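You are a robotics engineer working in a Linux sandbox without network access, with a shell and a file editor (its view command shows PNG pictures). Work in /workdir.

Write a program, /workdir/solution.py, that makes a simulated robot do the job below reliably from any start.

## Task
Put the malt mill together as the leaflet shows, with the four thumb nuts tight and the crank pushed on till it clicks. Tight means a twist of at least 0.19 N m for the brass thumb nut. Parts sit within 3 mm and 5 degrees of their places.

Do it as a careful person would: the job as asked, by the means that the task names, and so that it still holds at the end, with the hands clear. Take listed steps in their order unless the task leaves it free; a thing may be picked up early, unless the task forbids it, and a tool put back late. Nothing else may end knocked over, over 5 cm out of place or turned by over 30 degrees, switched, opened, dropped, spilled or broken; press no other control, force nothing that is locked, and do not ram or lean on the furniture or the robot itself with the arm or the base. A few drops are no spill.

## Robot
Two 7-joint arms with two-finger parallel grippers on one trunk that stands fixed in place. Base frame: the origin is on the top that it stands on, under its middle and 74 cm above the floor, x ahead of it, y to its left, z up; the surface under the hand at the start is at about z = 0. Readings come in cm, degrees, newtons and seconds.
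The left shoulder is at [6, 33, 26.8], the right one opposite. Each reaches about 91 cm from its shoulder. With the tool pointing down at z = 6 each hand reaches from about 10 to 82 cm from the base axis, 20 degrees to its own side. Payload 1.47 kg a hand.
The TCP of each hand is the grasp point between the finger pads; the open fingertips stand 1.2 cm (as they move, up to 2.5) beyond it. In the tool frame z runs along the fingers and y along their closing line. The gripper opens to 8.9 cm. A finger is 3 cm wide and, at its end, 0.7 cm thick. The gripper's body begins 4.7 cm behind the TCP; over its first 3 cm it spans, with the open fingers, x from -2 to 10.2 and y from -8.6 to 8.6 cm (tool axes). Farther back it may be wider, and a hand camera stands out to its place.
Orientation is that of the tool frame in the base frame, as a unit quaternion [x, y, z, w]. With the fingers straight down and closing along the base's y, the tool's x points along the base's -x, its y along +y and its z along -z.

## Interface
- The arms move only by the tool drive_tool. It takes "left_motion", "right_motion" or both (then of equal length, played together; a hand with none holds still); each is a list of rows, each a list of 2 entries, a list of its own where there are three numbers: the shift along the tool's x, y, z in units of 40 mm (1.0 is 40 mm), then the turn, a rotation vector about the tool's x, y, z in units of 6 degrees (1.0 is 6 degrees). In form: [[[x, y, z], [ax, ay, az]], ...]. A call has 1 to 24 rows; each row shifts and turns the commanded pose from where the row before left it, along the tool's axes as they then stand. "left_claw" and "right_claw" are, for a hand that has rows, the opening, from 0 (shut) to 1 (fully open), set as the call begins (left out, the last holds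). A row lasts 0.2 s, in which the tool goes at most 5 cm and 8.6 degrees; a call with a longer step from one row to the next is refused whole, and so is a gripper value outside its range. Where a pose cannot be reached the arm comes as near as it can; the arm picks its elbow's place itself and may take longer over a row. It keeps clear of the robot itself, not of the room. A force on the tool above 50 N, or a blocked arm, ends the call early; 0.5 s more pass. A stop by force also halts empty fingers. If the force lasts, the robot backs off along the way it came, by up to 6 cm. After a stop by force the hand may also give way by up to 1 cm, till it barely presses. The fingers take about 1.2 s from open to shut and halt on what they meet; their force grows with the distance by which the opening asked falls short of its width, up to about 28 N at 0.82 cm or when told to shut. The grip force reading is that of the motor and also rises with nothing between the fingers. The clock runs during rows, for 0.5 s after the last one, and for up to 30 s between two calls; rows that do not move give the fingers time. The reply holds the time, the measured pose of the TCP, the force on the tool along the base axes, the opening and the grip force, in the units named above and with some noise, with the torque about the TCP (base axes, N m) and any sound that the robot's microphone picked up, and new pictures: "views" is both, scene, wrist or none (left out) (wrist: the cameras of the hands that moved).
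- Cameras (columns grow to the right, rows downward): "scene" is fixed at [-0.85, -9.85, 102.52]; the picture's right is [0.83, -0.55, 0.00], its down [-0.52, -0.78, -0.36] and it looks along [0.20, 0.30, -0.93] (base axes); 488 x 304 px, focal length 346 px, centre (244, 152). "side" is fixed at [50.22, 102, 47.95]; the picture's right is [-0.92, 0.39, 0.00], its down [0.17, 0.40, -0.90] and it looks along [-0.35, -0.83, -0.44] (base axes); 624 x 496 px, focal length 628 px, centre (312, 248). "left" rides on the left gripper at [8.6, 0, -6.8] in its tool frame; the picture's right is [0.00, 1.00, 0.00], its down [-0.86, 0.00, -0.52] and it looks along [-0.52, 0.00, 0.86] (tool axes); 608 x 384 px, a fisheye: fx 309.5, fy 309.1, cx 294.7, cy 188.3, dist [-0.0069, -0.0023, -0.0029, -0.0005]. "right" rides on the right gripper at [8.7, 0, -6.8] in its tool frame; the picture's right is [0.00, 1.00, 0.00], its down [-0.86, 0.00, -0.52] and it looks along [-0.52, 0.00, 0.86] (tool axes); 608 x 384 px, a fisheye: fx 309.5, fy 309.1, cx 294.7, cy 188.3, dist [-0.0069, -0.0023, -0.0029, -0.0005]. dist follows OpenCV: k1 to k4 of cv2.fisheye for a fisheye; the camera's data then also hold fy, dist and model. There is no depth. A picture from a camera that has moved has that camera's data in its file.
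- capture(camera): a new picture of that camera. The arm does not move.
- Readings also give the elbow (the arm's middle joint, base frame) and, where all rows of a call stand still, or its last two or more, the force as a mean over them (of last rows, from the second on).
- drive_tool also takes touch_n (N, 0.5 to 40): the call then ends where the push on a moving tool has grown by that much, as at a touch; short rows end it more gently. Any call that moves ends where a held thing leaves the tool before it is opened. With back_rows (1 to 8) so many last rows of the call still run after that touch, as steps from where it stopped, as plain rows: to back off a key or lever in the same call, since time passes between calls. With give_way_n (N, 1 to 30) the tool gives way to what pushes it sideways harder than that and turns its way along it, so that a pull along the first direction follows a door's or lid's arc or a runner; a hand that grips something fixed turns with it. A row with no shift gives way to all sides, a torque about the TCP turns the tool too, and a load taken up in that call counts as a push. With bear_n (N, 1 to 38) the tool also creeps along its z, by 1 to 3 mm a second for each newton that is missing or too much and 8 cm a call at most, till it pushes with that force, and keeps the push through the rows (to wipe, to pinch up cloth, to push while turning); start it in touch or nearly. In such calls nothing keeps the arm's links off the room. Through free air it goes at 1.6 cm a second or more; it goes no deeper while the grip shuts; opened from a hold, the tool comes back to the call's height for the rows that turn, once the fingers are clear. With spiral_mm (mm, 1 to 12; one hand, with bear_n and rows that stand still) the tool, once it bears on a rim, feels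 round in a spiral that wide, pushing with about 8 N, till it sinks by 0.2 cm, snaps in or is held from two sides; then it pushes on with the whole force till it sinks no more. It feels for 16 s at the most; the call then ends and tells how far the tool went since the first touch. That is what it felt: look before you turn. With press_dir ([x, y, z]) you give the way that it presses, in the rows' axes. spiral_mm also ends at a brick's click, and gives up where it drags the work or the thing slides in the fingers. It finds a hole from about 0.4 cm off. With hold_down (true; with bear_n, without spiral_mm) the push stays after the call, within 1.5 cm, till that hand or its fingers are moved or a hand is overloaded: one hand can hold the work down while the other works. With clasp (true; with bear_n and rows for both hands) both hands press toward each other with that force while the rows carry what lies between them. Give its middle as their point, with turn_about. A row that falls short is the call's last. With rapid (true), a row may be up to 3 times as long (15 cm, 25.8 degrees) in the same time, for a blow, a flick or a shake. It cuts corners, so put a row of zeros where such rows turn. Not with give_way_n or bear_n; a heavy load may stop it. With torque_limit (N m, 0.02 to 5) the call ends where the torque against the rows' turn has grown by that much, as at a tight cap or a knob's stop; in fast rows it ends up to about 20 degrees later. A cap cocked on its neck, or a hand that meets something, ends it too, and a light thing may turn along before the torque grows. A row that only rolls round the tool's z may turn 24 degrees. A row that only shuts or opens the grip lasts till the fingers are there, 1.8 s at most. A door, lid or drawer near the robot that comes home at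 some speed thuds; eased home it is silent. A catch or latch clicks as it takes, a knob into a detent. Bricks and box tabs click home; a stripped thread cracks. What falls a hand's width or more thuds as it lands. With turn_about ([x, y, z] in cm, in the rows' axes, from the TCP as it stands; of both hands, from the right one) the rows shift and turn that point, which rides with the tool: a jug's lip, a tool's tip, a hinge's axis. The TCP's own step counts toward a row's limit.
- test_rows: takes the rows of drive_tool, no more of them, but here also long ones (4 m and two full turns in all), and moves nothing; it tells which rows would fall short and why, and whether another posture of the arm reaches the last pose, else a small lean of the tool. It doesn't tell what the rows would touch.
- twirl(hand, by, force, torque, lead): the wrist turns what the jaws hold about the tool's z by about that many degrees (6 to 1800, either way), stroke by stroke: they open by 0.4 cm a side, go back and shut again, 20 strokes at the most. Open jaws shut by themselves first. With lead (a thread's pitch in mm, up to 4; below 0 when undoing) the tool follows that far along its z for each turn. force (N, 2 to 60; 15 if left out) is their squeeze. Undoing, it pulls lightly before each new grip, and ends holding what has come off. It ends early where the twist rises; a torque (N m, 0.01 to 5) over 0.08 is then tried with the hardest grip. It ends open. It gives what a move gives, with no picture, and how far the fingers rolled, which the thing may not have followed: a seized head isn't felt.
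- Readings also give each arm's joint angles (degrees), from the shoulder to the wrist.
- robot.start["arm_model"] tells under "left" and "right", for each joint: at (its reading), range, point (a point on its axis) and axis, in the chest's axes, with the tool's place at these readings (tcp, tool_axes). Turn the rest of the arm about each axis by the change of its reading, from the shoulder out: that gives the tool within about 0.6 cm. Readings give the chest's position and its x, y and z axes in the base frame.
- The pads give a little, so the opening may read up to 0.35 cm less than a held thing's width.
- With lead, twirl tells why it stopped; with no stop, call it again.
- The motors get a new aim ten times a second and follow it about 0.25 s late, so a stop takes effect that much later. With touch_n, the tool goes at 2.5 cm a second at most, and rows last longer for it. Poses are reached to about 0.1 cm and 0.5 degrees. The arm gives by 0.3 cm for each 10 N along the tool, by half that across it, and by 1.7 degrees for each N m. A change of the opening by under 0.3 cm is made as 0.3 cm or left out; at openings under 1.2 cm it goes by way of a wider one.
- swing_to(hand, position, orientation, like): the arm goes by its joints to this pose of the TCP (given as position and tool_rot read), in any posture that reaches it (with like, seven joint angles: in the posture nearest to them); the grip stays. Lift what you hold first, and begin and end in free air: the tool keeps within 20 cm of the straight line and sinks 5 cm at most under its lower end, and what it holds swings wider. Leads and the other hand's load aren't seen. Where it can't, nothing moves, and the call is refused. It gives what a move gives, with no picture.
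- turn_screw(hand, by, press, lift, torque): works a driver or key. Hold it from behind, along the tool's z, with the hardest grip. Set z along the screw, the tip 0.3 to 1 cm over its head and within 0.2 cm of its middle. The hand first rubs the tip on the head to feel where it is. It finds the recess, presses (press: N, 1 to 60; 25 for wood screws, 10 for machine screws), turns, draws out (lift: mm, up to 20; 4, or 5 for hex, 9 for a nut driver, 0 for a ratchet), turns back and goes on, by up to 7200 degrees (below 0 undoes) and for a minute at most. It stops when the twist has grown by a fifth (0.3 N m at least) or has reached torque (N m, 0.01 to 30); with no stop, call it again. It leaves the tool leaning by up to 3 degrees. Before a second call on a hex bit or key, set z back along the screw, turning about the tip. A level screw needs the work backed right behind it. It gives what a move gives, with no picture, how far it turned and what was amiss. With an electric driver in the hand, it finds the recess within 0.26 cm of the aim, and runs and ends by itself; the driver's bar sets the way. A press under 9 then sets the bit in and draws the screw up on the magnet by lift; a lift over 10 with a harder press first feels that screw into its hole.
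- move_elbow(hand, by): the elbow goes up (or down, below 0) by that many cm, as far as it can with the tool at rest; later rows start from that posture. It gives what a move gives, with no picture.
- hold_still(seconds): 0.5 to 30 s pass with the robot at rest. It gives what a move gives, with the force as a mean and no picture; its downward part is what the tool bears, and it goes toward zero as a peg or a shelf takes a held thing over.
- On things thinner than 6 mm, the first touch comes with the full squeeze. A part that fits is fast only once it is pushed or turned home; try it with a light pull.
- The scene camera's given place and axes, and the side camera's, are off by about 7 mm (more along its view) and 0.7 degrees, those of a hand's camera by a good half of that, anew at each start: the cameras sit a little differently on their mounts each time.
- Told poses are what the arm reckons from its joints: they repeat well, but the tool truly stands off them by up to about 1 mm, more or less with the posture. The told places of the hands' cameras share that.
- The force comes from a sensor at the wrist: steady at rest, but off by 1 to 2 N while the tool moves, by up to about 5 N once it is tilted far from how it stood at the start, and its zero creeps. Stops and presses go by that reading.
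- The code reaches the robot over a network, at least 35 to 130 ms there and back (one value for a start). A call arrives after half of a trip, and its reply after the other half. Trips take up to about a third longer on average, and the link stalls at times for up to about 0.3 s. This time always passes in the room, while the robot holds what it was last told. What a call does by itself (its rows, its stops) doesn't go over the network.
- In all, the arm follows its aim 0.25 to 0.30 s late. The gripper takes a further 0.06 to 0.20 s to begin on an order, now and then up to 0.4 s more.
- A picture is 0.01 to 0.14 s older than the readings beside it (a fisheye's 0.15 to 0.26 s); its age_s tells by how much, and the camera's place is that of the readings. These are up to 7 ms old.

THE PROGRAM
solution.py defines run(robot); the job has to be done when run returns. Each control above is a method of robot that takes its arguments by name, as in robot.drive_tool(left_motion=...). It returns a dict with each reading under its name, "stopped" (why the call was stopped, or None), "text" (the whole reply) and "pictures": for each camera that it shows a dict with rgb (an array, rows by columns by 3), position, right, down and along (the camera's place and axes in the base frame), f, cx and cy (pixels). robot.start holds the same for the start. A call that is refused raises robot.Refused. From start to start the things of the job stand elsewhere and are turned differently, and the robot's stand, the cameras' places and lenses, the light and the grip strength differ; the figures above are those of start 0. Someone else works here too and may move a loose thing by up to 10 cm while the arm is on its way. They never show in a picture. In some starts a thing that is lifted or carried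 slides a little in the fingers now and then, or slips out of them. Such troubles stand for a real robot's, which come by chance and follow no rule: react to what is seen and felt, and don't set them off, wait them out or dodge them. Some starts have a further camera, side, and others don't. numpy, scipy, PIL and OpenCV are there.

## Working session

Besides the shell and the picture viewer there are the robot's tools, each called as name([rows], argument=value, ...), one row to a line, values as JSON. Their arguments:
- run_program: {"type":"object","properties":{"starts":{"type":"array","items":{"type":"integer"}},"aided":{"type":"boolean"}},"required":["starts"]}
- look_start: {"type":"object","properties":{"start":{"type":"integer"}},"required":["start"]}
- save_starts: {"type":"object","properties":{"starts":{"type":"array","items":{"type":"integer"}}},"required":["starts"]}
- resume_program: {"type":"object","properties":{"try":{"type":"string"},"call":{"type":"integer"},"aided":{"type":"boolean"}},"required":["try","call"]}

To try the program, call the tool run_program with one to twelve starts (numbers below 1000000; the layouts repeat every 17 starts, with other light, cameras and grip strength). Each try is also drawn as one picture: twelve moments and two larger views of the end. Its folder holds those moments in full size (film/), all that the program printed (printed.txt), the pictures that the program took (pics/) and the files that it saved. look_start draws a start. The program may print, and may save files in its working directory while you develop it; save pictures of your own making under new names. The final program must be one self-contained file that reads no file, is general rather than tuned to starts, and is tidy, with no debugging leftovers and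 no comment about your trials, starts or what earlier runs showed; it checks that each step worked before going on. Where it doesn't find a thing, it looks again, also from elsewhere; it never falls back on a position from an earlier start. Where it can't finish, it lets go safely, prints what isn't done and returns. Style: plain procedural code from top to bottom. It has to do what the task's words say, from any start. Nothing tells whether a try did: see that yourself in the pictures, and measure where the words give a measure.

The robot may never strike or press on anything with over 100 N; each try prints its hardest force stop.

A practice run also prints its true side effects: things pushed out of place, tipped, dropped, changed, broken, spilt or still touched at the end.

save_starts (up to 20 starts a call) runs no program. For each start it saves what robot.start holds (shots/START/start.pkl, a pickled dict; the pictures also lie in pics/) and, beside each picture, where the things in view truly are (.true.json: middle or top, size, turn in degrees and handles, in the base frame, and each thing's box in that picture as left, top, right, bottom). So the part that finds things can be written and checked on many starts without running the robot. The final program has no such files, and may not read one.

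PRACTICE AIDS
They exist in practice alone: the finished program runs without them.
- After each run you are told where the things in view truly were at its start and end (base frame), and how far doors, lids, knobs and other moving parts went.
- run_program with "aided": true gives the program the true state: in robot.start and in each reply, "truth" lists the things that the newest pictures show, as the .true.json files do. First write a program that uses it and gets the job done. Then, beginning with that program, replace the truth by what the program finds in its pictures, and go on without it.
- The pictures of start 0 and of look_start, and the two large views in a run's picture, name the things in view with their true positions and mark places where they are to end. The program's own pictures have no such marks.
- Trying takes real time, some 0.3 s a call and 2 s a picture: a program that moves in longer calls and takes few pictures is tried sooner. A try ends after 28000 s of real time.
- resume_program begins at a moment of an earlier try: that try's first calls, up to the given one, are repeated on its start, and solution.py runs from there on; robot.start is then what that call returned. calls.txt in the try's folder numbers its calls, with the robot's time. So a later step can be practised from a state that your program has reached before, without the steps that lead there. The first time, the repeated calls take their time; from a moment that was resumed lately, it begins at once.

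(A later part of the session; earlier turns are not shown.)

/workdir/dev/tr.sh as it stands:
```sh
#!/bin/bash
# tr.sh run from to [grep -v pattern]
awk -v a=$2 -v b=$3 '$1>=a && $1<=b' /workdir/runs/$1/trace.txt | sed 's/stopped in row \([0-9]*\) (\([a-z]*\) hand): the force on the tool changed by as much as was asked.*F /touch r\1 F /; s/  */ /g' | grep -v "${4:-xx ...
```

run_program(starts=[126,127,129,130])

```text
start 126: the program ran to its end; ended at 1835 s after 783 calls; force stops 0; side effects: none; picture: runs/022_start126/film.png
truly, at the start (base frame, cm): mill frame middle [27.7, 27.0, 7.3], turned -94.0 degrees; bronze bearing block middle [15.9, 41.8, 1.1], turned -118.0 degrees; black bearing bar middle [31.1, 44.4, 1.4], turned -86.0 degrees; bronze bearing block middle [42.5, 19.9, 1.1], turned -23.0 degrees; black bearing bar middle [45.9, 50.5, 1.4], turned -4.0 degrees; long drive roller middle [21.6, 0.2, 2.2], turned -179.0 degrees; short idler roller middle [28.6, 1.5, 2.2], turned -179.0 degrees; grain hopper middle [29.9, 56.9, 5.0], turned 177.0 degrees; brass thumb nut middle [31.6, 14.7, 0.9], turned 136.0 degrees; brass thumb nut middle [12.1, 13.7, 0.9], turned 133.0 degrees; brass thumb nut middle [41.3, 41.5, 0.9], turned 159.0 degrees; brass thumb nut middle [7.0, 8.1, 0.9], turned 63.0 degrees; red handled crank middle [39.9, -2.8, 1.2], turned -15.0 degrees; mill leaflet middle [59.1, 27.0, 13.3], turned -90.0 degrees; roller cradle middle [25.0, 1.4, 1.1], turned -89.0 degrees; red banded airlock middle [42.2, 73.5, 5.5], turned 90.0 degrees
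truly, at the end (base frame, cm): mill frame middle [33.0, 24.2, 7.3], turned -66.0 degrees; bronze bearing block middle [35.4, 18.8, 9.9], turned -67.0 degrees; black bearing bar middle [35.4, 18.7, 12.4], turned 113.0 degrees; bronze bearing block middle [30.7, 29.7, 9.9], turned -67.0 degrees; black bearing bar middle [30.7, 29.8, 12.4], turned -67.0 degrees; long drive roller middle [32.2, 22.4, 11.0], turned -157.0 degrees; short idler roller middle [34.5, 25.0, 11.0], turned -157.0 degrees; grain hopper middle [33.1, 24.3, 17.6], turned 114.0 degrees; brass thumb nut middle [39.8, 20.7, 13.4], turned -138.0 degrees; brass thumb nut middle [31.0, 16.8, 13.4], turned 97.0 degrees; brass thumb nut middle [26.2, 27.8, 13.4], turned 111.0 degrees; brass thumb nut middle [35.0, 31.7, 13.4], turned 77.0 degrees; red handled crank middle [37.3, 10.7, 7.3], turned 27.0 degrees; yellow bung middle [20.7, 73.5, 1.6], turned 90.0 degrees; red bung middle [20.7, 80.5, 1.6], turned 90.0 degrees; blue dust cap middle [28.0, 73.5, 0.6], turned 90.0 degrees
#506 Mishap: a nut has not come tight
#596 Mishap: a nut has not come tight
#697 Mishap: the right arm was stopped on its way
#719 Mishap: the crank has slipped out of the fingers
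#783 The mill is put together.

start 127: the program ran to its end; ended at 306 s after 132 calls; force stops 0; side effects: none; picture: runs/022_start127/film.png
truly, at the start (base frame, cm): mill frame middle [26.6, 27.1, 7.3], turned 116.0 degrees; bronze bearing block middle [6.7, 40.8, 1.1], turned -80.0 degrees; black bearing bar middle [36.4, 45.1, 1.4], turned -117.0 degrees; bronze bearing block middle [7.3, 20.5, 1.1], turned 179.0 degrees; black bearing bar middle [10.2, 49.0, 1.4], turned 91.0 degrees; long drive roller middle [14.7, 2.4, 2.2], turned -180.0 degrees; short idler roller middle [21.7, 3.7, 2.2], turned -180.0 degrees; grain hopper middle [37.8, 60.0, 5.0], turned -26.0 degrees; brass thumb nut middle [-1.8, 7.4, 0.9], turned 107.0 degrees; brass thumb nut middle [43.1, 0.8, 0.9], turned 53.0 degrees; brass thumb nut middle [32.6, 7.3, 0.9], turned -3.0 degrees; brass thumb nut middle [28.8, 12.5, 0.9], turned -77.0 degrees; red handled crank middle [32.7, -3.8, 1.2], turned 9.0 degrees; mill leaflet middle [54.1, 27.0, 13.3], turned -90.0 degrees; roller cradle middle [18.1, 3.7, 1.1], turned -90.0 degrees
truly, at the end (base frame, cm): mill frame middle [32.0, 21.0, 7.3], turned -78.0 degrees; bronze bearing block middle [30.9, 26.8, 9.9], turned 103.0 degrees; black bearing bar middle [36.4, 45.1, 1.4], turned -117.0 degrees; bronze bearing block middle [7.3, 20.5, 1.1], turned 179.0 degrees; black bearing bar middle [10.2, 49.0, 1.4], turned 91.0 degrees; long drive roller middle [14.7, 2.4, 2.2], turned -180.0 degrees; short idler roller middle [21.7, 3.7, 2.2], turned -180.0 degrees; grain hopper middle [37.8, 60.0, 5.0], turned -26.0 degrees; brass thumb nut middle [-1.8, 7.4, 0.9], turned 107.0 degrees; brass thumb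 nut middle [43.1, 0.8, 0.9], turned 53.0 degrees; brass thumb nut middle [32.6, 7.3, 0.9], turned -3.0 degrees; brass thumb nut middle [28.1, -8.6, 0.9], turned -77.0 degrees; red handled crank middle [32.7, -3.8, 1.2], turned 9.0 degrees; yellow bung middle [15.7, 73.5, 1.6], turned 90.0 degrees; red banded airlock middle [37.2, 73.5, 5.5], turned 90.0 degrees; white airlock bell middle [29.7, 73.5, 2.1], turned 90.0 degrees
#129 Mishap: the bar on its side cannot be taken where it lies
#131 Mishap: the bar on its side cannot be taken where it lies
#131 Mishap: the bar on its side cannot be taken where it lies
#131 Mishap: the bar on its side cannot be taken where it lies
#131 Mishap: the bar on its side cannot be taken where it lies
#131 Mishap: the bar on its side cannot be taken where it lies
#132 Not done: bearing block, idler roller, drive roller, bearing bar, bar pressed down, bearing bar, bar pressed down, thumb nut, thumb nut, thumb nut, thumb nut, nut tightened, nut tightened, nut tightened, nut tightened, hopper, crank

start 129: the program ran to its end; ended at 995 s after 511 calls; force stops 0; side effects: none; picture: runs/022_start129/film.png
truly, at the start (base frame, cm): mill frame middle [29.7, 16.7, 7.3], turned -94.0 degrees; bronze bearing block middle [13.5, 10.7, 1.1], turned 17.0 degrees; black bearing bar middle [39.1, 30.7, 1.4], turned -78.0 degrees; bronze bearing block middle [5.1, 20.8, 1.1], turned 79.0 degrees; black bearing bar middle [37.9, 36.1, 1.4], turned -85.0 degrees; long drive roller middle [13.6, -13.7, 2.2], turned -179.0 degrees; short idler roller middle [20.6, -12.4, 2.2], turned -179.0 degrees; grain hopper middle [37.3, 46.9, 5.0], turned -11.0 degrees; brass thumb nut middle [18.1, 1.0, 0.9], turned -102.0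 degrees; brass thumb nut middle [45.9, 15.5, 0.9], turned -94.0 degrees; brass thumb nut middle [39.9, -2.6, 0.9], turned 123.0 degrees; brass thumb nut middle [40.9, 14.1, 0.9], turned -176.0 degrees; red handled crank middle [30.7, -12.9, 1.2], turned 12.0 degrees; roller cradle middle [17.0, -12.5, 1.1], turned -89.0 degrees; mill leaflet middle [60.1, 14.6, 13.3], turned -89.0 degrees; red banded airlock middle [42.2, 63.5, 5.5], turned 90.0 degrees
truly, at the end (base frame, cm): mill frame middle [28.0, 13.0, 7.3], turned -66.0 degrees; bronze bearing block middle [25.4, 18.5, 9.9], turned 114.0 degrees; black bearing bar middle [25.5, 18.5, 12.4], turned -66.0 degrees; bronze bearing block middle [30.4, 7.6, 9.9], turned -66.0 degrees; black bearing bar middle [30.4, 7.6, 12.4], turned -65.0 degrees; long drive roller middle [27.1, 11.2, 11.0], turned -155.0 degrees; short idler roller middle [29.4, 13.7, 11.0], turned -155.0 degrees; grain hopper middle [27.8, 13.0, 17.6], turned -66.0 degrees; brass thumb nut middle [21.1, 16.5, 13.4], turned -100.0 degrees; brass thumb nut middle [29.8, 20.5, 13.4], turned -65.0 degrees; brass thumb nut middle [34.8, 9.5, 13.4], turned 100.0 degrees; brass thumb nut middle [26.1, 5.6, 13.4], turned 153.0 degrees; red handled crank middle [32.4, -0.5, 7.3], turned -158.0 degrees; red bung middle [20.7, 70.5, 1.6], turned 90.0 degrees; yellow bung middle [20.7, 63.5, 1.6], turned 90.0 degrees; yellow dust cap middle [28.0, 70.5, 0.6], turned 90.0 degrees
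#511 The mill is put together.

start 130: the program ran to its end; ended at 1123 s after 572 calls; force stops 0; side effects: none; picture: runs/022_start130/film.png
truly, at the start (base frame, cm): mill frame middle [22.5, 23.0, 7.3], turned 82.0 degrees; bronze bearing block middle [23.1, 36.5, 1.1], turned -92.0 degrees; black bearing bar middle [36.5, 10.0, 1.4], turned -155.0 degrees; bronze bearing block middle [22.5, 41.2, 1.1], turned -99.0 degrees; black bearing bar middle [40.9, 31.6, 1.4], turned -136.0 degrees; long drive roller middle [20.8, -6.7, 2.2], turned -165.0 degrees; short idler roller middle [27.2, -3.8, 2.2], turned -165.0 degrees; grain hopper middle [22.7, 54.5, 5.0], turned 28.0 degrees; brass thumb nut middle [24.9, 10.4, 0.9], turned -116.0 degrees; brass thumb nut middle [38.2, 20.9, 0.9], turned 164.0 degrees; brass thumb nut middle [43.9, 21.3, 0.9], turned 53.0 degrees; brass thumb nut middle [11.3, 3.0, 0.9], turned 135.0 degrees; red handled crank middle [41.8, -8.2, 1.2], turned -20.0 degrees; red banded airlock middle [42.2, 68.5, 5.5], turned 90.0 degrees; white airlock bell middle [34.7, 68.5, 2.1], turned 90.0 degrees; blue banded airlock middle [42.2, 75.5, 5.5], turned 90.0 degrees
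truly, at the end (base frame, cm): mill frame middle [33.1, 17.1, 7.3], turned -66.0 degrees; bronze bearing block middle [30.7, 22.5, 9.9], turned -66.0 degrees; black bearing bar middle [35.6, 11.6, 12.4], turned 114.0 degrees; bronze bearing block middle [35.5, 11.6, 9.9], turned -66.0 degrees; black bearing bar middle [30.7, 22.6, 12.4], turned -66.0 degrees; long drive roller middle [32.2, 15.3, 11.0], turned -156.0 degrees; short idler roller middle [34.5, 17.9, 11.0], turned -156.0 degrees; grain hopper middle [33.0, 17.1, 17.6], turned -66.0 degrees; brass thumb nut middle [26.3, 20.6, 13.4], turned 17.0 degrees; brass thumb nut middle [39.9, 13.5, 13.4], turned -64.0 degrees; brass thumb nut middle [31.1, 9.6, 13.4], turned 16.0 degrees; red handled crank middle [37.4, 3.6, 7.3], turned 25.0 degrees; red bung middle [20.7, 75.5, 1.6], turned 90.0 degrees; yellow bung middle [20.7, 68.5, 1.6], turned 90.0 degrees; blue bung middle [20.7, 82.5, 1.6], turned 90.0 degrees; yellow dust cap middle [28.0, 75.5, 0.6], turned 90.0 degrees
#572 The mill is put together.
```

```bash
cd /workdir; cat /tmp/fake.out; grep -h "HELD\|cannot hold" fake/*/trace.txt | sed 's/  */ /g' | cut -c1-100; dev/tr.sh 022_start127 0 140 | grep -v "find survey" | awk '!s[$3$4$5$6$7$8$9]++' | cut -c1-150
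```

```text
      1 layout 0 sim 594 real 29 takes 14 fake 0 frame [29. 15.] -60
      1 layout 1 sim 608 real 37 takes 15 fake 0 frame [30. 19.] -84
      1 Mishap: no free way for the left arm
      1 layout 2 sim 637 real 181 takes 16 fake 1 frame [28. 19.] -42
      1 layout 3 sim 622 real 110 takes 15 fake 0 frame [27. 15.] -60
      1 layout 4 sim 584 real 64 takes 14 fake 0 frame [29. 15.] -60
      1 layout 5 sim 650 real 64 takes 16 fake 0 frame [28. 16.] -60
      1 layout 6 sim 617 real 94 takes 15 fake 0 frame [28. 14.] -60
      1 layout 7 sim 608 real 51 takes 15 fake 0 frame [34. 23.] -66
      1 layout 8 sim 645 real 36 takes 17 fake 6 frame [32. 21.] -78
      1 layout 9 sim 573 real 27 takes 13 fake 0 frame [29. 15.] -60
      1 layout 10 sim 582 real 64 takes 14 fake 0 frame [28. 13.] -66
      1 layout 11 sim 655 real 181 takes 16 fake 0 frame [28. 17.] -48
      1 layout 12 sim 585 real 34 takes 14 fake 0 frame [29. 16.] -60
      1 layout 13 sim 589 real 39 takes 14 fake 0 frame [32. 14.] -72
      1 layout 14 sim 561 real 43 takes 14 fake 0 frame [31. 19.] -78
      1 layout 15 sim 720 real 67 takes 18 fake 0 frame [27. 14.] -78
      1 layout 16 sim 605 real 43 takes 15 fake 0 frame [32. 22.] -78
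 290 577 HELD [-2.41 7.66 5.79] [-0.57 -0.05 -0.82] left room [4.11]
 307 592 HELD [-3.59 7.66 5.79] [-0.49 -0.3 -0.82] left room [3.42]
 288 565 HELD [-2.41 7.66 5.79] [-0.57 0.01 -0.82] left room [3.95]
 337 641 HELD [-2.41 7.66 5.79] [-0.55 -0.17 -0.82] left room [4.18]
 286 569 HELD [-2.41 7.66 5.79] [-0.57 -0.05 -0.82] left room [3.96]
 291 568 HELD [ 0.59 -7.66 5.79] [ 0.42 0.39 -0.82] left room [4.34]
 271 546 HELD [-3.59 7.66 5.79] [-0.46 -0.35 -0.82] left room [3.36]
 384 702 HELD [-3.59 7.66 5.79] [-0.46 -0.35 -0.82] left room [3.3]
 308 590 HELD [-9.56 5. 5.36] [ 0.16 -0.75 -0.64] left room [3.92]
 337 626 HELD [-0.43 -7.33 6. ] [ 0.39 0.17 -0.91] right room [4.09]
 311 607 HELD [-2.41 7.66 5.79] [-0.57 -0.05 -0.82] left room [4.14]
 280 567 HELD [-2.41 7.66 5.79] [-0.57 -0.05 -0.82] left room [4.11]
 332 632 HELD [-2.41 7.66 5.79] [-0.57 -0.05 -0.82] left room [3.98]
 314 599 HELD [-2.41 7.66 5.79] [-0.57 -0.05 -0.82] left room [4.11]
 310 594 HELD [-3.59 7.66 5.79] [-0.38 -0.43 -0.82] left room [3.31]
 337 631 HELD [-9.56 5. 5.36] [ 0.16 -0.75 -0.64] left room [3.85]
 272 556 HELD [-2.41 7.66 5.79] [-0.57 -0.05 -0.82] left room [4.11]
 0 0 STEP survey 
 24 51 belief frame 0.75
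 24 51 label -7.18
 28 85 identify 1 bar on end 0.32 [17.69 10.22 6.26] -6 3.4s
 30 96 identify 1 bar on its side 0.50 [18.39 22.99 0.78] -64 3.5s
 35 108 identify 2 bar on its side 0.52 [ 7.36 20.84 0.45] -90 6.8s
 35 108 mount [ 0.01 -0.1 0.08 0.13 0.02 -0.35] [-0.05 0.17 -0.39 -0.23 -0.29 -0.01] mat end 66.75
 35 108 STEP set_up_frame 
 35 108 work place [32. 21.] -78 7.9s
 35 108 plan plan_relocation nut [28.86 12.49] ('left', 7, 'pitch 0', array([28. , -8.5])) 1.0s
 40 132 match take nut 0.73 60 [28.71 12.47 -0.01] 150.1
 43 135 match take nut 0.84 60 [28.7 12.46 -0.01] 150.2
 45 138 took nut left 2.55 27.70
 62 157 match relocate nut 0.82 60 [27.98 -8.56 -0. ] 150.1
 62 157 plan plan_relocation frame [26.55 27.13] ('right', 16, 'pitch 0', array([32., 21.])) 0.5s
 68 171 match take frame 0.70 397 [26.63 27.19 0.02] 116.2
 71 174 match take frame 0.70 364 [26.64 27.18 0.03] 116.1
 73 177 took frame right 1.60 27.50
 90 202 match relocate frame 0.81 395 [32.07 20.94 -0.03] -77.6
 90 202 STEP mount_part block
 90 202 plan plan_fitting block [ 6.68 40.77] None 0.1s
 90 202 plan plan_fitting block [ 7.3 20.58] None 0.0s
 90 202 plan plan_relocation block [ 6.68 40.77] None 0.5s
 90 202 plan plan_relocation block [ 6.68 40.77] ('left', 46, 'pitch 45', array([17.5, 53. ])) 0.4s
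 96 216 match take block 0.80 106 [ 6.7 40.78 0.04] 100.1
 99 219 match take block 0.75 76 [ 6.5 40.75 -0.02] 100.1
 101 223 took block left 1.60 28.00
 108 233 match relocate block 0.84 106 [17.46 52.97 0. ] 55.2
 108 233 plan plan_fitting block [17.46 52.97] ('left', 26, 'pitch 30', array([30.8, 26.8])) 0.9s
 112 240 match take block 0.83 192 [17.73 52.85 -0.01] -124.6
 115 243 match take block 0.79 154 [17.75 52.84 -0. ] -124.6
 117 246 took block left 1.60 28.20
 122 253 search block 0.68 [-0.12 0.01 -0.03 -0.09 0.04 0.3 ]
 122 253 match sight_frame frame 0.80 274 [31.97 20.97 -0. ] -77.7
 124 256 search block 0.68 [-0.12 0.01 -0.03 -0.05 0.02 0.33]
 124 256 match sight_frame frame 0.78 282 [31.98 20.96 0.01] -77.8
 126 261 STOP touch r18 F [0.1, -1.3, -2.8] T [0.2, 0.05, -0.12]
 126 261 inserted [-0.01 0.01 0.03 -0.07 -0.03 0.05] F [ 1.29 -0.17 -2.8 ] T [0.2, 0.05, -0.12]
 129 265 match mount_part block 0.73 174 off [ -5.96 0.04 8.82 0.31 0.76 -179.8 ]
 129 265 plan plan_relocation block [ 7.3 20.58] None 0.0s
 129 265 plan plan_relocation bar on its side [ 7.36 20.84] None 0.0s
 129 265 PRINT Mishap: the bar on its side cannot be taken where it lies
 132 306 PRINT Not done: bearing block, idler roller, drive roller, bearing bar, bar pressed down, bearing bar, bar pressed down, thumb nut, thumb nut
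```

```bash
cd /workdir; dev/tr.sh 022_start126 440 790 "match\|search\| load" | cut -c1-170 | awk '/ roll /{n++; if(n%4) next} {print}' | sed 's/; the commanded pose is now the measured one//'
```

```text
 440 877 STOP the twist at the wrist rose to the torque asked for F [-0.1, -0.4, -0.6] T [0.04, -0.01, -0.02]
 440 877 text: fingers rolled: 55.0
 440 877 text: strokes: 2
 441 878 STEP tighten (-6.0, 4.8)
 456 924 roll 258 F [-3.8, 2.7, 3.0] T [-0.01, -0.09, 0.07] q7 -118.20 z 15.83 gap 2.52
 468 964 roll 258 F [-5.3, 1.5, 2.2] T [-0.01, -0.01, 0.07] q7 -118.10 z 15.81 gap 2.48
 471 972 STOP stopped in row 9 (left hand): the torque grew by the amount asked F [0.1, -0.5, -0.3] T [-0.08, -0.17, -0.01]
 474 985 text: fingers rolled: 240.0
 474 985 text: strokes: 2
 477 991 STOP stopped in row 4 (left hand): the torque grew by the amount asked F [0.6, 0.4, -0.3] T [-0.08, -0.14, 0.13]
 480 1006 text: fingers rolled: 240.0
 480 1006 text: strokes: 2
 483 1011 STOP stopped in row 4 (left hand): the torque grew by the amount asked F [-0.3, 0.9, -0.7] T [-0.06, -0.03, 0.07]
 486 1025 text: fingers rolled: 240.0
 486 1025 text: strokes: 2
 489 1031 STOP stopped in row 4 (left hand): the torque grew by the amount asked F [-0.2, -0.1, -0.6] T [-0.05, -0.07, 0.16]
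 489 1031 roll 258 F [-0.2, -0.1, -0.6] T [-0.05, -0.07, 0.16] q7 110.40 z 15.89 gap 2.48
 492 1046 text: fingers rolled: 240.0
 492 1046 text: strokes: 2
 495 1052 STOP stopped in row 4 (left hand): the torque grew by the amount asked F [-1.0, 1.4, -0.3] T [-0.12, -0.04, 0.03]
 498 1066 text: fingers rolled: 240.0
 498 1066 text: strokes: 2
 501 1072 STOP stopped in row 4 (left hand): the torque grew by the amount asked F [0.6, 0.4, -0.6] T [-0.04, -0.11, 0.13]
 504 1087 text: fingers rolled: 240.0
 504 1087 text: strokes: 2
 506 1091 PRINT Mishap: a nut has not come tight
 513 1102 STOP stopped in row 4 (left hand): the torque grew by the amount asked F [-0.8, -0.2, -0.9] T [-0.12, -0.05, -0.02]
 516 1117 text: fingers rolled: 240.0
 516 1117 text: strokes: 2
 519 1123 STOP stopped in row 4 (left hand): the torque grew by the amount asked F [0.4, -1.1, -1.0] T [-0.04, 0.04, 0.14]
 519 1123 roll 258 F [0.4, -1.1, -1.0] T [-0.04, 0.04, 0.14] q7 107.90 z 15.87 gap 2.48
 522 1137 text: fingers rolled: 240.0
 522 1137 text: strokes: 2
 525 1143 STOP stopped in row 4 (left hand): the torque grew by the amount asked F [-1.5, 0.0, -0.6] T [-0.03, -0.06, 0.11]
 528 1157 text: fingers rolled: 240.0
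 528 1157 text: strokes: 2
 531 1162 STOP stopped in row 4 (left hand): the torque grew by the amount asked F [-2.0, 1.8, -0.5] T [0.0, -0.09, -0.16]
 534 1177 text: fingers rolled: 240.0
 534 1177 text: strokes: 2
 537 1182 STOP stopped in row 4 (left hand): the torque grew by the amount asked F [-0.7, 1.2, -1.0] T [-0.06, -0.19, -0.11]
 540 1198 text: fingers rolled: 240.0
 540 1198 text: strokes: 2
 543 1203 STOP stopped in row 4 (left hand): the torque grew by the amount asked F [-1.1, 1.4, -1.1] T [-0.04, -0.05, 0.02]
 543 1203 roll 258 F [-1.1, 1.4, -1.1] T [-0.04, -0.05, 0.02] q7 111.40 z 15.88 gap 2.48
 546 1218 text: fingers rolled: 240.0
 546 1218 text: strokes: 2
 549 1224 STOP stopped in row 4 (left hand): the torque grew by the amount asked F [-0.7, -0.5, -0.9] T [-0.04, -0.19, 0.17]
 552 1239 text: fingers rolled: 240.0
 552 1239 text: strokes: 2
 555 1245 STOP stopped in row 4 (left hand): the torque grew by the amount asked F [0.0, -0.7, -1.3] T [-0.07, -0.13, -0.03]
 558 1260 text: fingers rolled: 240.0
 558 1260 text: strokes: 2
 561 1265 STOP stopped in row 4 (left hand): the torque grew by the amount asked F [-0.7, 1.5, -0.8] T [-0.05, 0.08, 0.05]
 564 1280 text: fingers rolled: 240.0
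 564 1280 text: strokes: 2
 567 1286 STOP stopped in row 4 (left hand): the torque grew by the amount asked F [-1.5, 0.7, -0.1] T [-0.05, -0.02, 0.05]
 567 1286 roll 258 F [-1.5, 0.7, -0.1] T [-0.05, -0.02, 0.05] q7 110.70 z 15.81 gap 2.48
 570 1301 text: fingers rolled: 240.0
 570 1301 text: strokes: 2
 573 1306 STOP stopped in row 4 (left hand): the torque grew by the amount asked F [-0.3, 0.8, -1.0] T [-0.09, -0.08, 0.0]
 576 1322 text: fingers rolled: 240.0
 576 1322 text: strokes: 2
 579 1327 STOP stopped in row 4 (left hand): the torque grew by the amount asked F [-0.7, 2.3, -1.0] T [-0.04, -0.03, 0.14]
 582 1342 text: fingers rolled: 240.0
 582 1342 text: strokes: 2
 585 1348 STOP stopped in row 4 (left hand): the torque grew by the amount asked F [-0.7, 1.0, -1.2] T [-0.12, 0.07, -0.14]
 588 1363 text: fingers rolled: 240.0
 588 1363 text: strokes: 2
 591 1369 STOP stopped in row 4 (left hand): the torque grew by the amount asked F [1.0, -0.2, -1.0] T [-0.07, 0.07, 0.13]
 591 1369 roll 258 F [1.0, -0.2, -1.0] T [-0.07, 0.07, 0.13] q7 111.10 z 15.81 gap 2.48
 594 1384 text: fingers rolled: 240.0
 594 1384 text: strokes: 2
 596 1388 PRINT Mishap: a nut has not come tight
 603 1399 STOP stopped in row 3 (left hand): the torque grew by the amount asked F [-0.5, -0.5, -1.5] T [-0.01, -0.15, -0.09]
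 606 1413 text: fingers rolled: 240.0
 606 1413 text: strokes: 2
 609 1419 STOP stopped in row 4 (left hand): the torque grew by the amount asked F [-0.1, 0.8, -1.5] T [-0.04, 0.03, 0.0]
 612 1434 text: fingers rolled: 240.0
 612 1434 text: strokes: 2
 615 1440 STOP stopped in row 4 (left hand): the torque grew by the amount asked F [-0.9, 0.3, -1.1] T [-0.05, 0.03, 0.04]
 618 1454 text: fingers rolled: 240.0
 618 1454 text: strokes: 2
 621 1460 STOP stopped in row 4 (left hand): the torque grew by the amount asked F [-0.9, 1.0, -1.6] T [-0.1, -0.01, -0.01]
 621 1460 roll 258 F [-0.9, 1.0, -1.6] T [-0.1, -0.01, -0.01] q7 108.50 z 15.78 gap 2.48
 624 1484 text: fingers rolled: 240.0
 624 1484 text: strokes: 4
 627 1490 STOP stopped in row 4 (left hand): the torque grew by the amount asked F [-0.5, 0.0, -1.4] T [-0.05, -0.16, 0.13]
 630 1505 text: fingers rolled: 240.0
 630 1505 text: strokes: 2
 633 1510 STOP stopped in row 4 (left hand): the torque grew by the amount asked F [-0.5, 0.4, -1.2] T [-0.11, 0.0, -0.18]
 636 1533 text: fingers rolled: 240.0
 636 1533 text: strokes: 3
 639 1538 STOP stopped in row 4 (left hand): the torque grew by the amount asked F [-0.3, -0.5, -1.6] T [-0.09, -0.06, -0.14]
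 642 1562 text: fingers rolled: 240.0
 642 1562 text: strokes: 3
 645 1567 STOP stopped in row 4 (left hand): the torque grew by the amount asked F [-0.4, -0.6, -1.7] T [0.0, -0.11, -0.1]
 645 1567 roll 258 F [-0.4, -0.6, -1.7] T [0.0, -0.11, -0.1] q7 119.50 z 15.78 gap 2.60
 648 1580 text: fingers rolled: 240.0
 648 1580 text: strokes: 2
 651 1585 STOP stopped in row 4 (left hand): the torque grew by the amount asked F [-1.6, 0.3, -1.6] T [-0.12, -0.07, -0.14]
 654 1599 text: fingers rolled: 240.0
 654 1599 text: strokes: 2
 657 1605 STOP stopped in row 4 (left hand): the torque grew by the amount asked F [-1.1, 0.0, -1.7] T [-0.06, -0.1, -0.17]
 660 1620 text: fingers rolled: 240.0
 660 1620 text: strokes: 2
 663 1626 STOP stopped in row 3 (left hand): the torque grew by the amount asked F [-0.3, -0.4, -1.9] T [-0.1, -0.07, -0.13]
 666 1643 STOP the twist at the wrist rose to the torque asked for F [-0.6, 0.5, -1.5] T [-0.06, -0.09, 0.05]
 666 1643 text: fingers rolled: 44.0
 666 1643 text: strokes: 2
 667 1644 STEP mount_part hopper
 667 1644 plan plan_fitting hopper [29.88 56.86] ('left', 4, 'pitch 0', array([33.1, 24.2])) 0.2s
 675 1656 took hopper left 0.29 25.50
 683 1668 STOP touch r7 F [-0.7, 0.5, -2.8] T [-0.02, -0.22, 0.05]
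 683 1668 inserted [ 0. -0.02 0.03 -0.08 0.1 0.13] F [-0.75 -0.43 -2.8 ] T [-0.02, -0.22, 0.05]
 686 1672 STEP mount_crank 
 686 1672 plan plan_fitting crank [37.54 2.62] ('right', 19, 'pitch 15', array([35.6, 14.8])) 0.1s
 686 1672 path left 3.00 None 1.4s
 686 1672 path left 1.80 1 0.0s
 695 1688 took crank right 2.41 27.30
 697 1691 STOP stopped (right hand): the held thing left the tool F [-1.5, 1.0, -0.4] T [-0.08, -0.16, -0.03]
 697 1691 text: heard: thud
 697 1691 PRINT Mishap: the right arm was stopped on its way
 699 1695 path left 3.00 None 1.3s
 699 1695 path left 1.80 2 0.0s
 703 1703 identify 1 crank 0.82 [36.17 5.85 1.15] -85 0.8s
 707 1713 identify 2 crank 0.74 [36.18 5.85 1.32] -85 1.4s
 707 1713 plan plan_fitting crank [36.18 5.85] ('right', 20, 'pitch 15', array([35.6, 14.8])) 0.1s
 707 1713 path left 3.00 None 1.7s
 707 1713 path left 1.80 2 0.0s
 718 1734 took crank right 2.41 27.80
 719 1735 STOP stopped in row 4 (right hand): the held thing left the tool F [-0.5, -0.3, -0.4] T [0.04, -0.07, -0.03]
 719 1735 PRINT Mishap: the crank has slipped out of the fingers
 721 1739 path left 3.00 None 1.3s
 721 1739 path left 1.80 2 0.0s
 725 1748 identify 1 crank 0.84 [34.63 4.51 1.2 ] -89 0.6s
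 729 1757 identify 2 crank 0.75 [34.56 4.57 1.3 ] -89 1.6s
 729 1757 plan plan_fitting crank [34.56 4.57] ('right', 19, 'pitch 15', array([35.6, 14.8])) 0.1s
 729 1757 path left 3.00 None 1.4s
 729 1757 path left 1.80 2 0.0s
 740 1778 took crank right 2.41 28.10
 747 1789 STOP touch r8 F [-0.1, -1.3, -1.2] T [0.08, -0.07, -0.03]
 747 1789 inserted [ 0.14 0.05 -0.04 0.11 -0.18 0.42] F [ 1.16 -0.61 -1.2 ] T [0.08, -0.07, -0.03]
 748 1790 path left 3.00 None 1.2s
 748 1790 path left 1.80 1 0.0s
 751 1801 hold left [-6.4 1.2 19.8] [-3.77 7.69 4.87] 2.0s
 766 1814 text: heard: snap
 781 1828 path left 3.00 None 1.6s
 781 1828 path left 1.80 1 0.0s
 783 1835 PRINT The mill is put together.
```

```bash
cd /workdir && ls && wc -l src/*.py && cat dev/mk.sh
```

```text
dev
fake
pics
runs
shots
solution.py
src
start0
v
  190 src/a_geometry.py
  133 src/b_parts.py
  124 src/c_arm.py
  235 src/d_motion.py
  195 src/e_sight.py
  329 src/f_find.py
  368 src/g_handle.py
  272 src/h_build.py
 1846 total
#!/bin/bash
# mk.sh extra.py... -> solution.py = src/*.py + extras
cd /workdir; cat src/*.py "$@" > solution.py; python3 -c "import ast;ast.parse(open('solution.py').read())"
```

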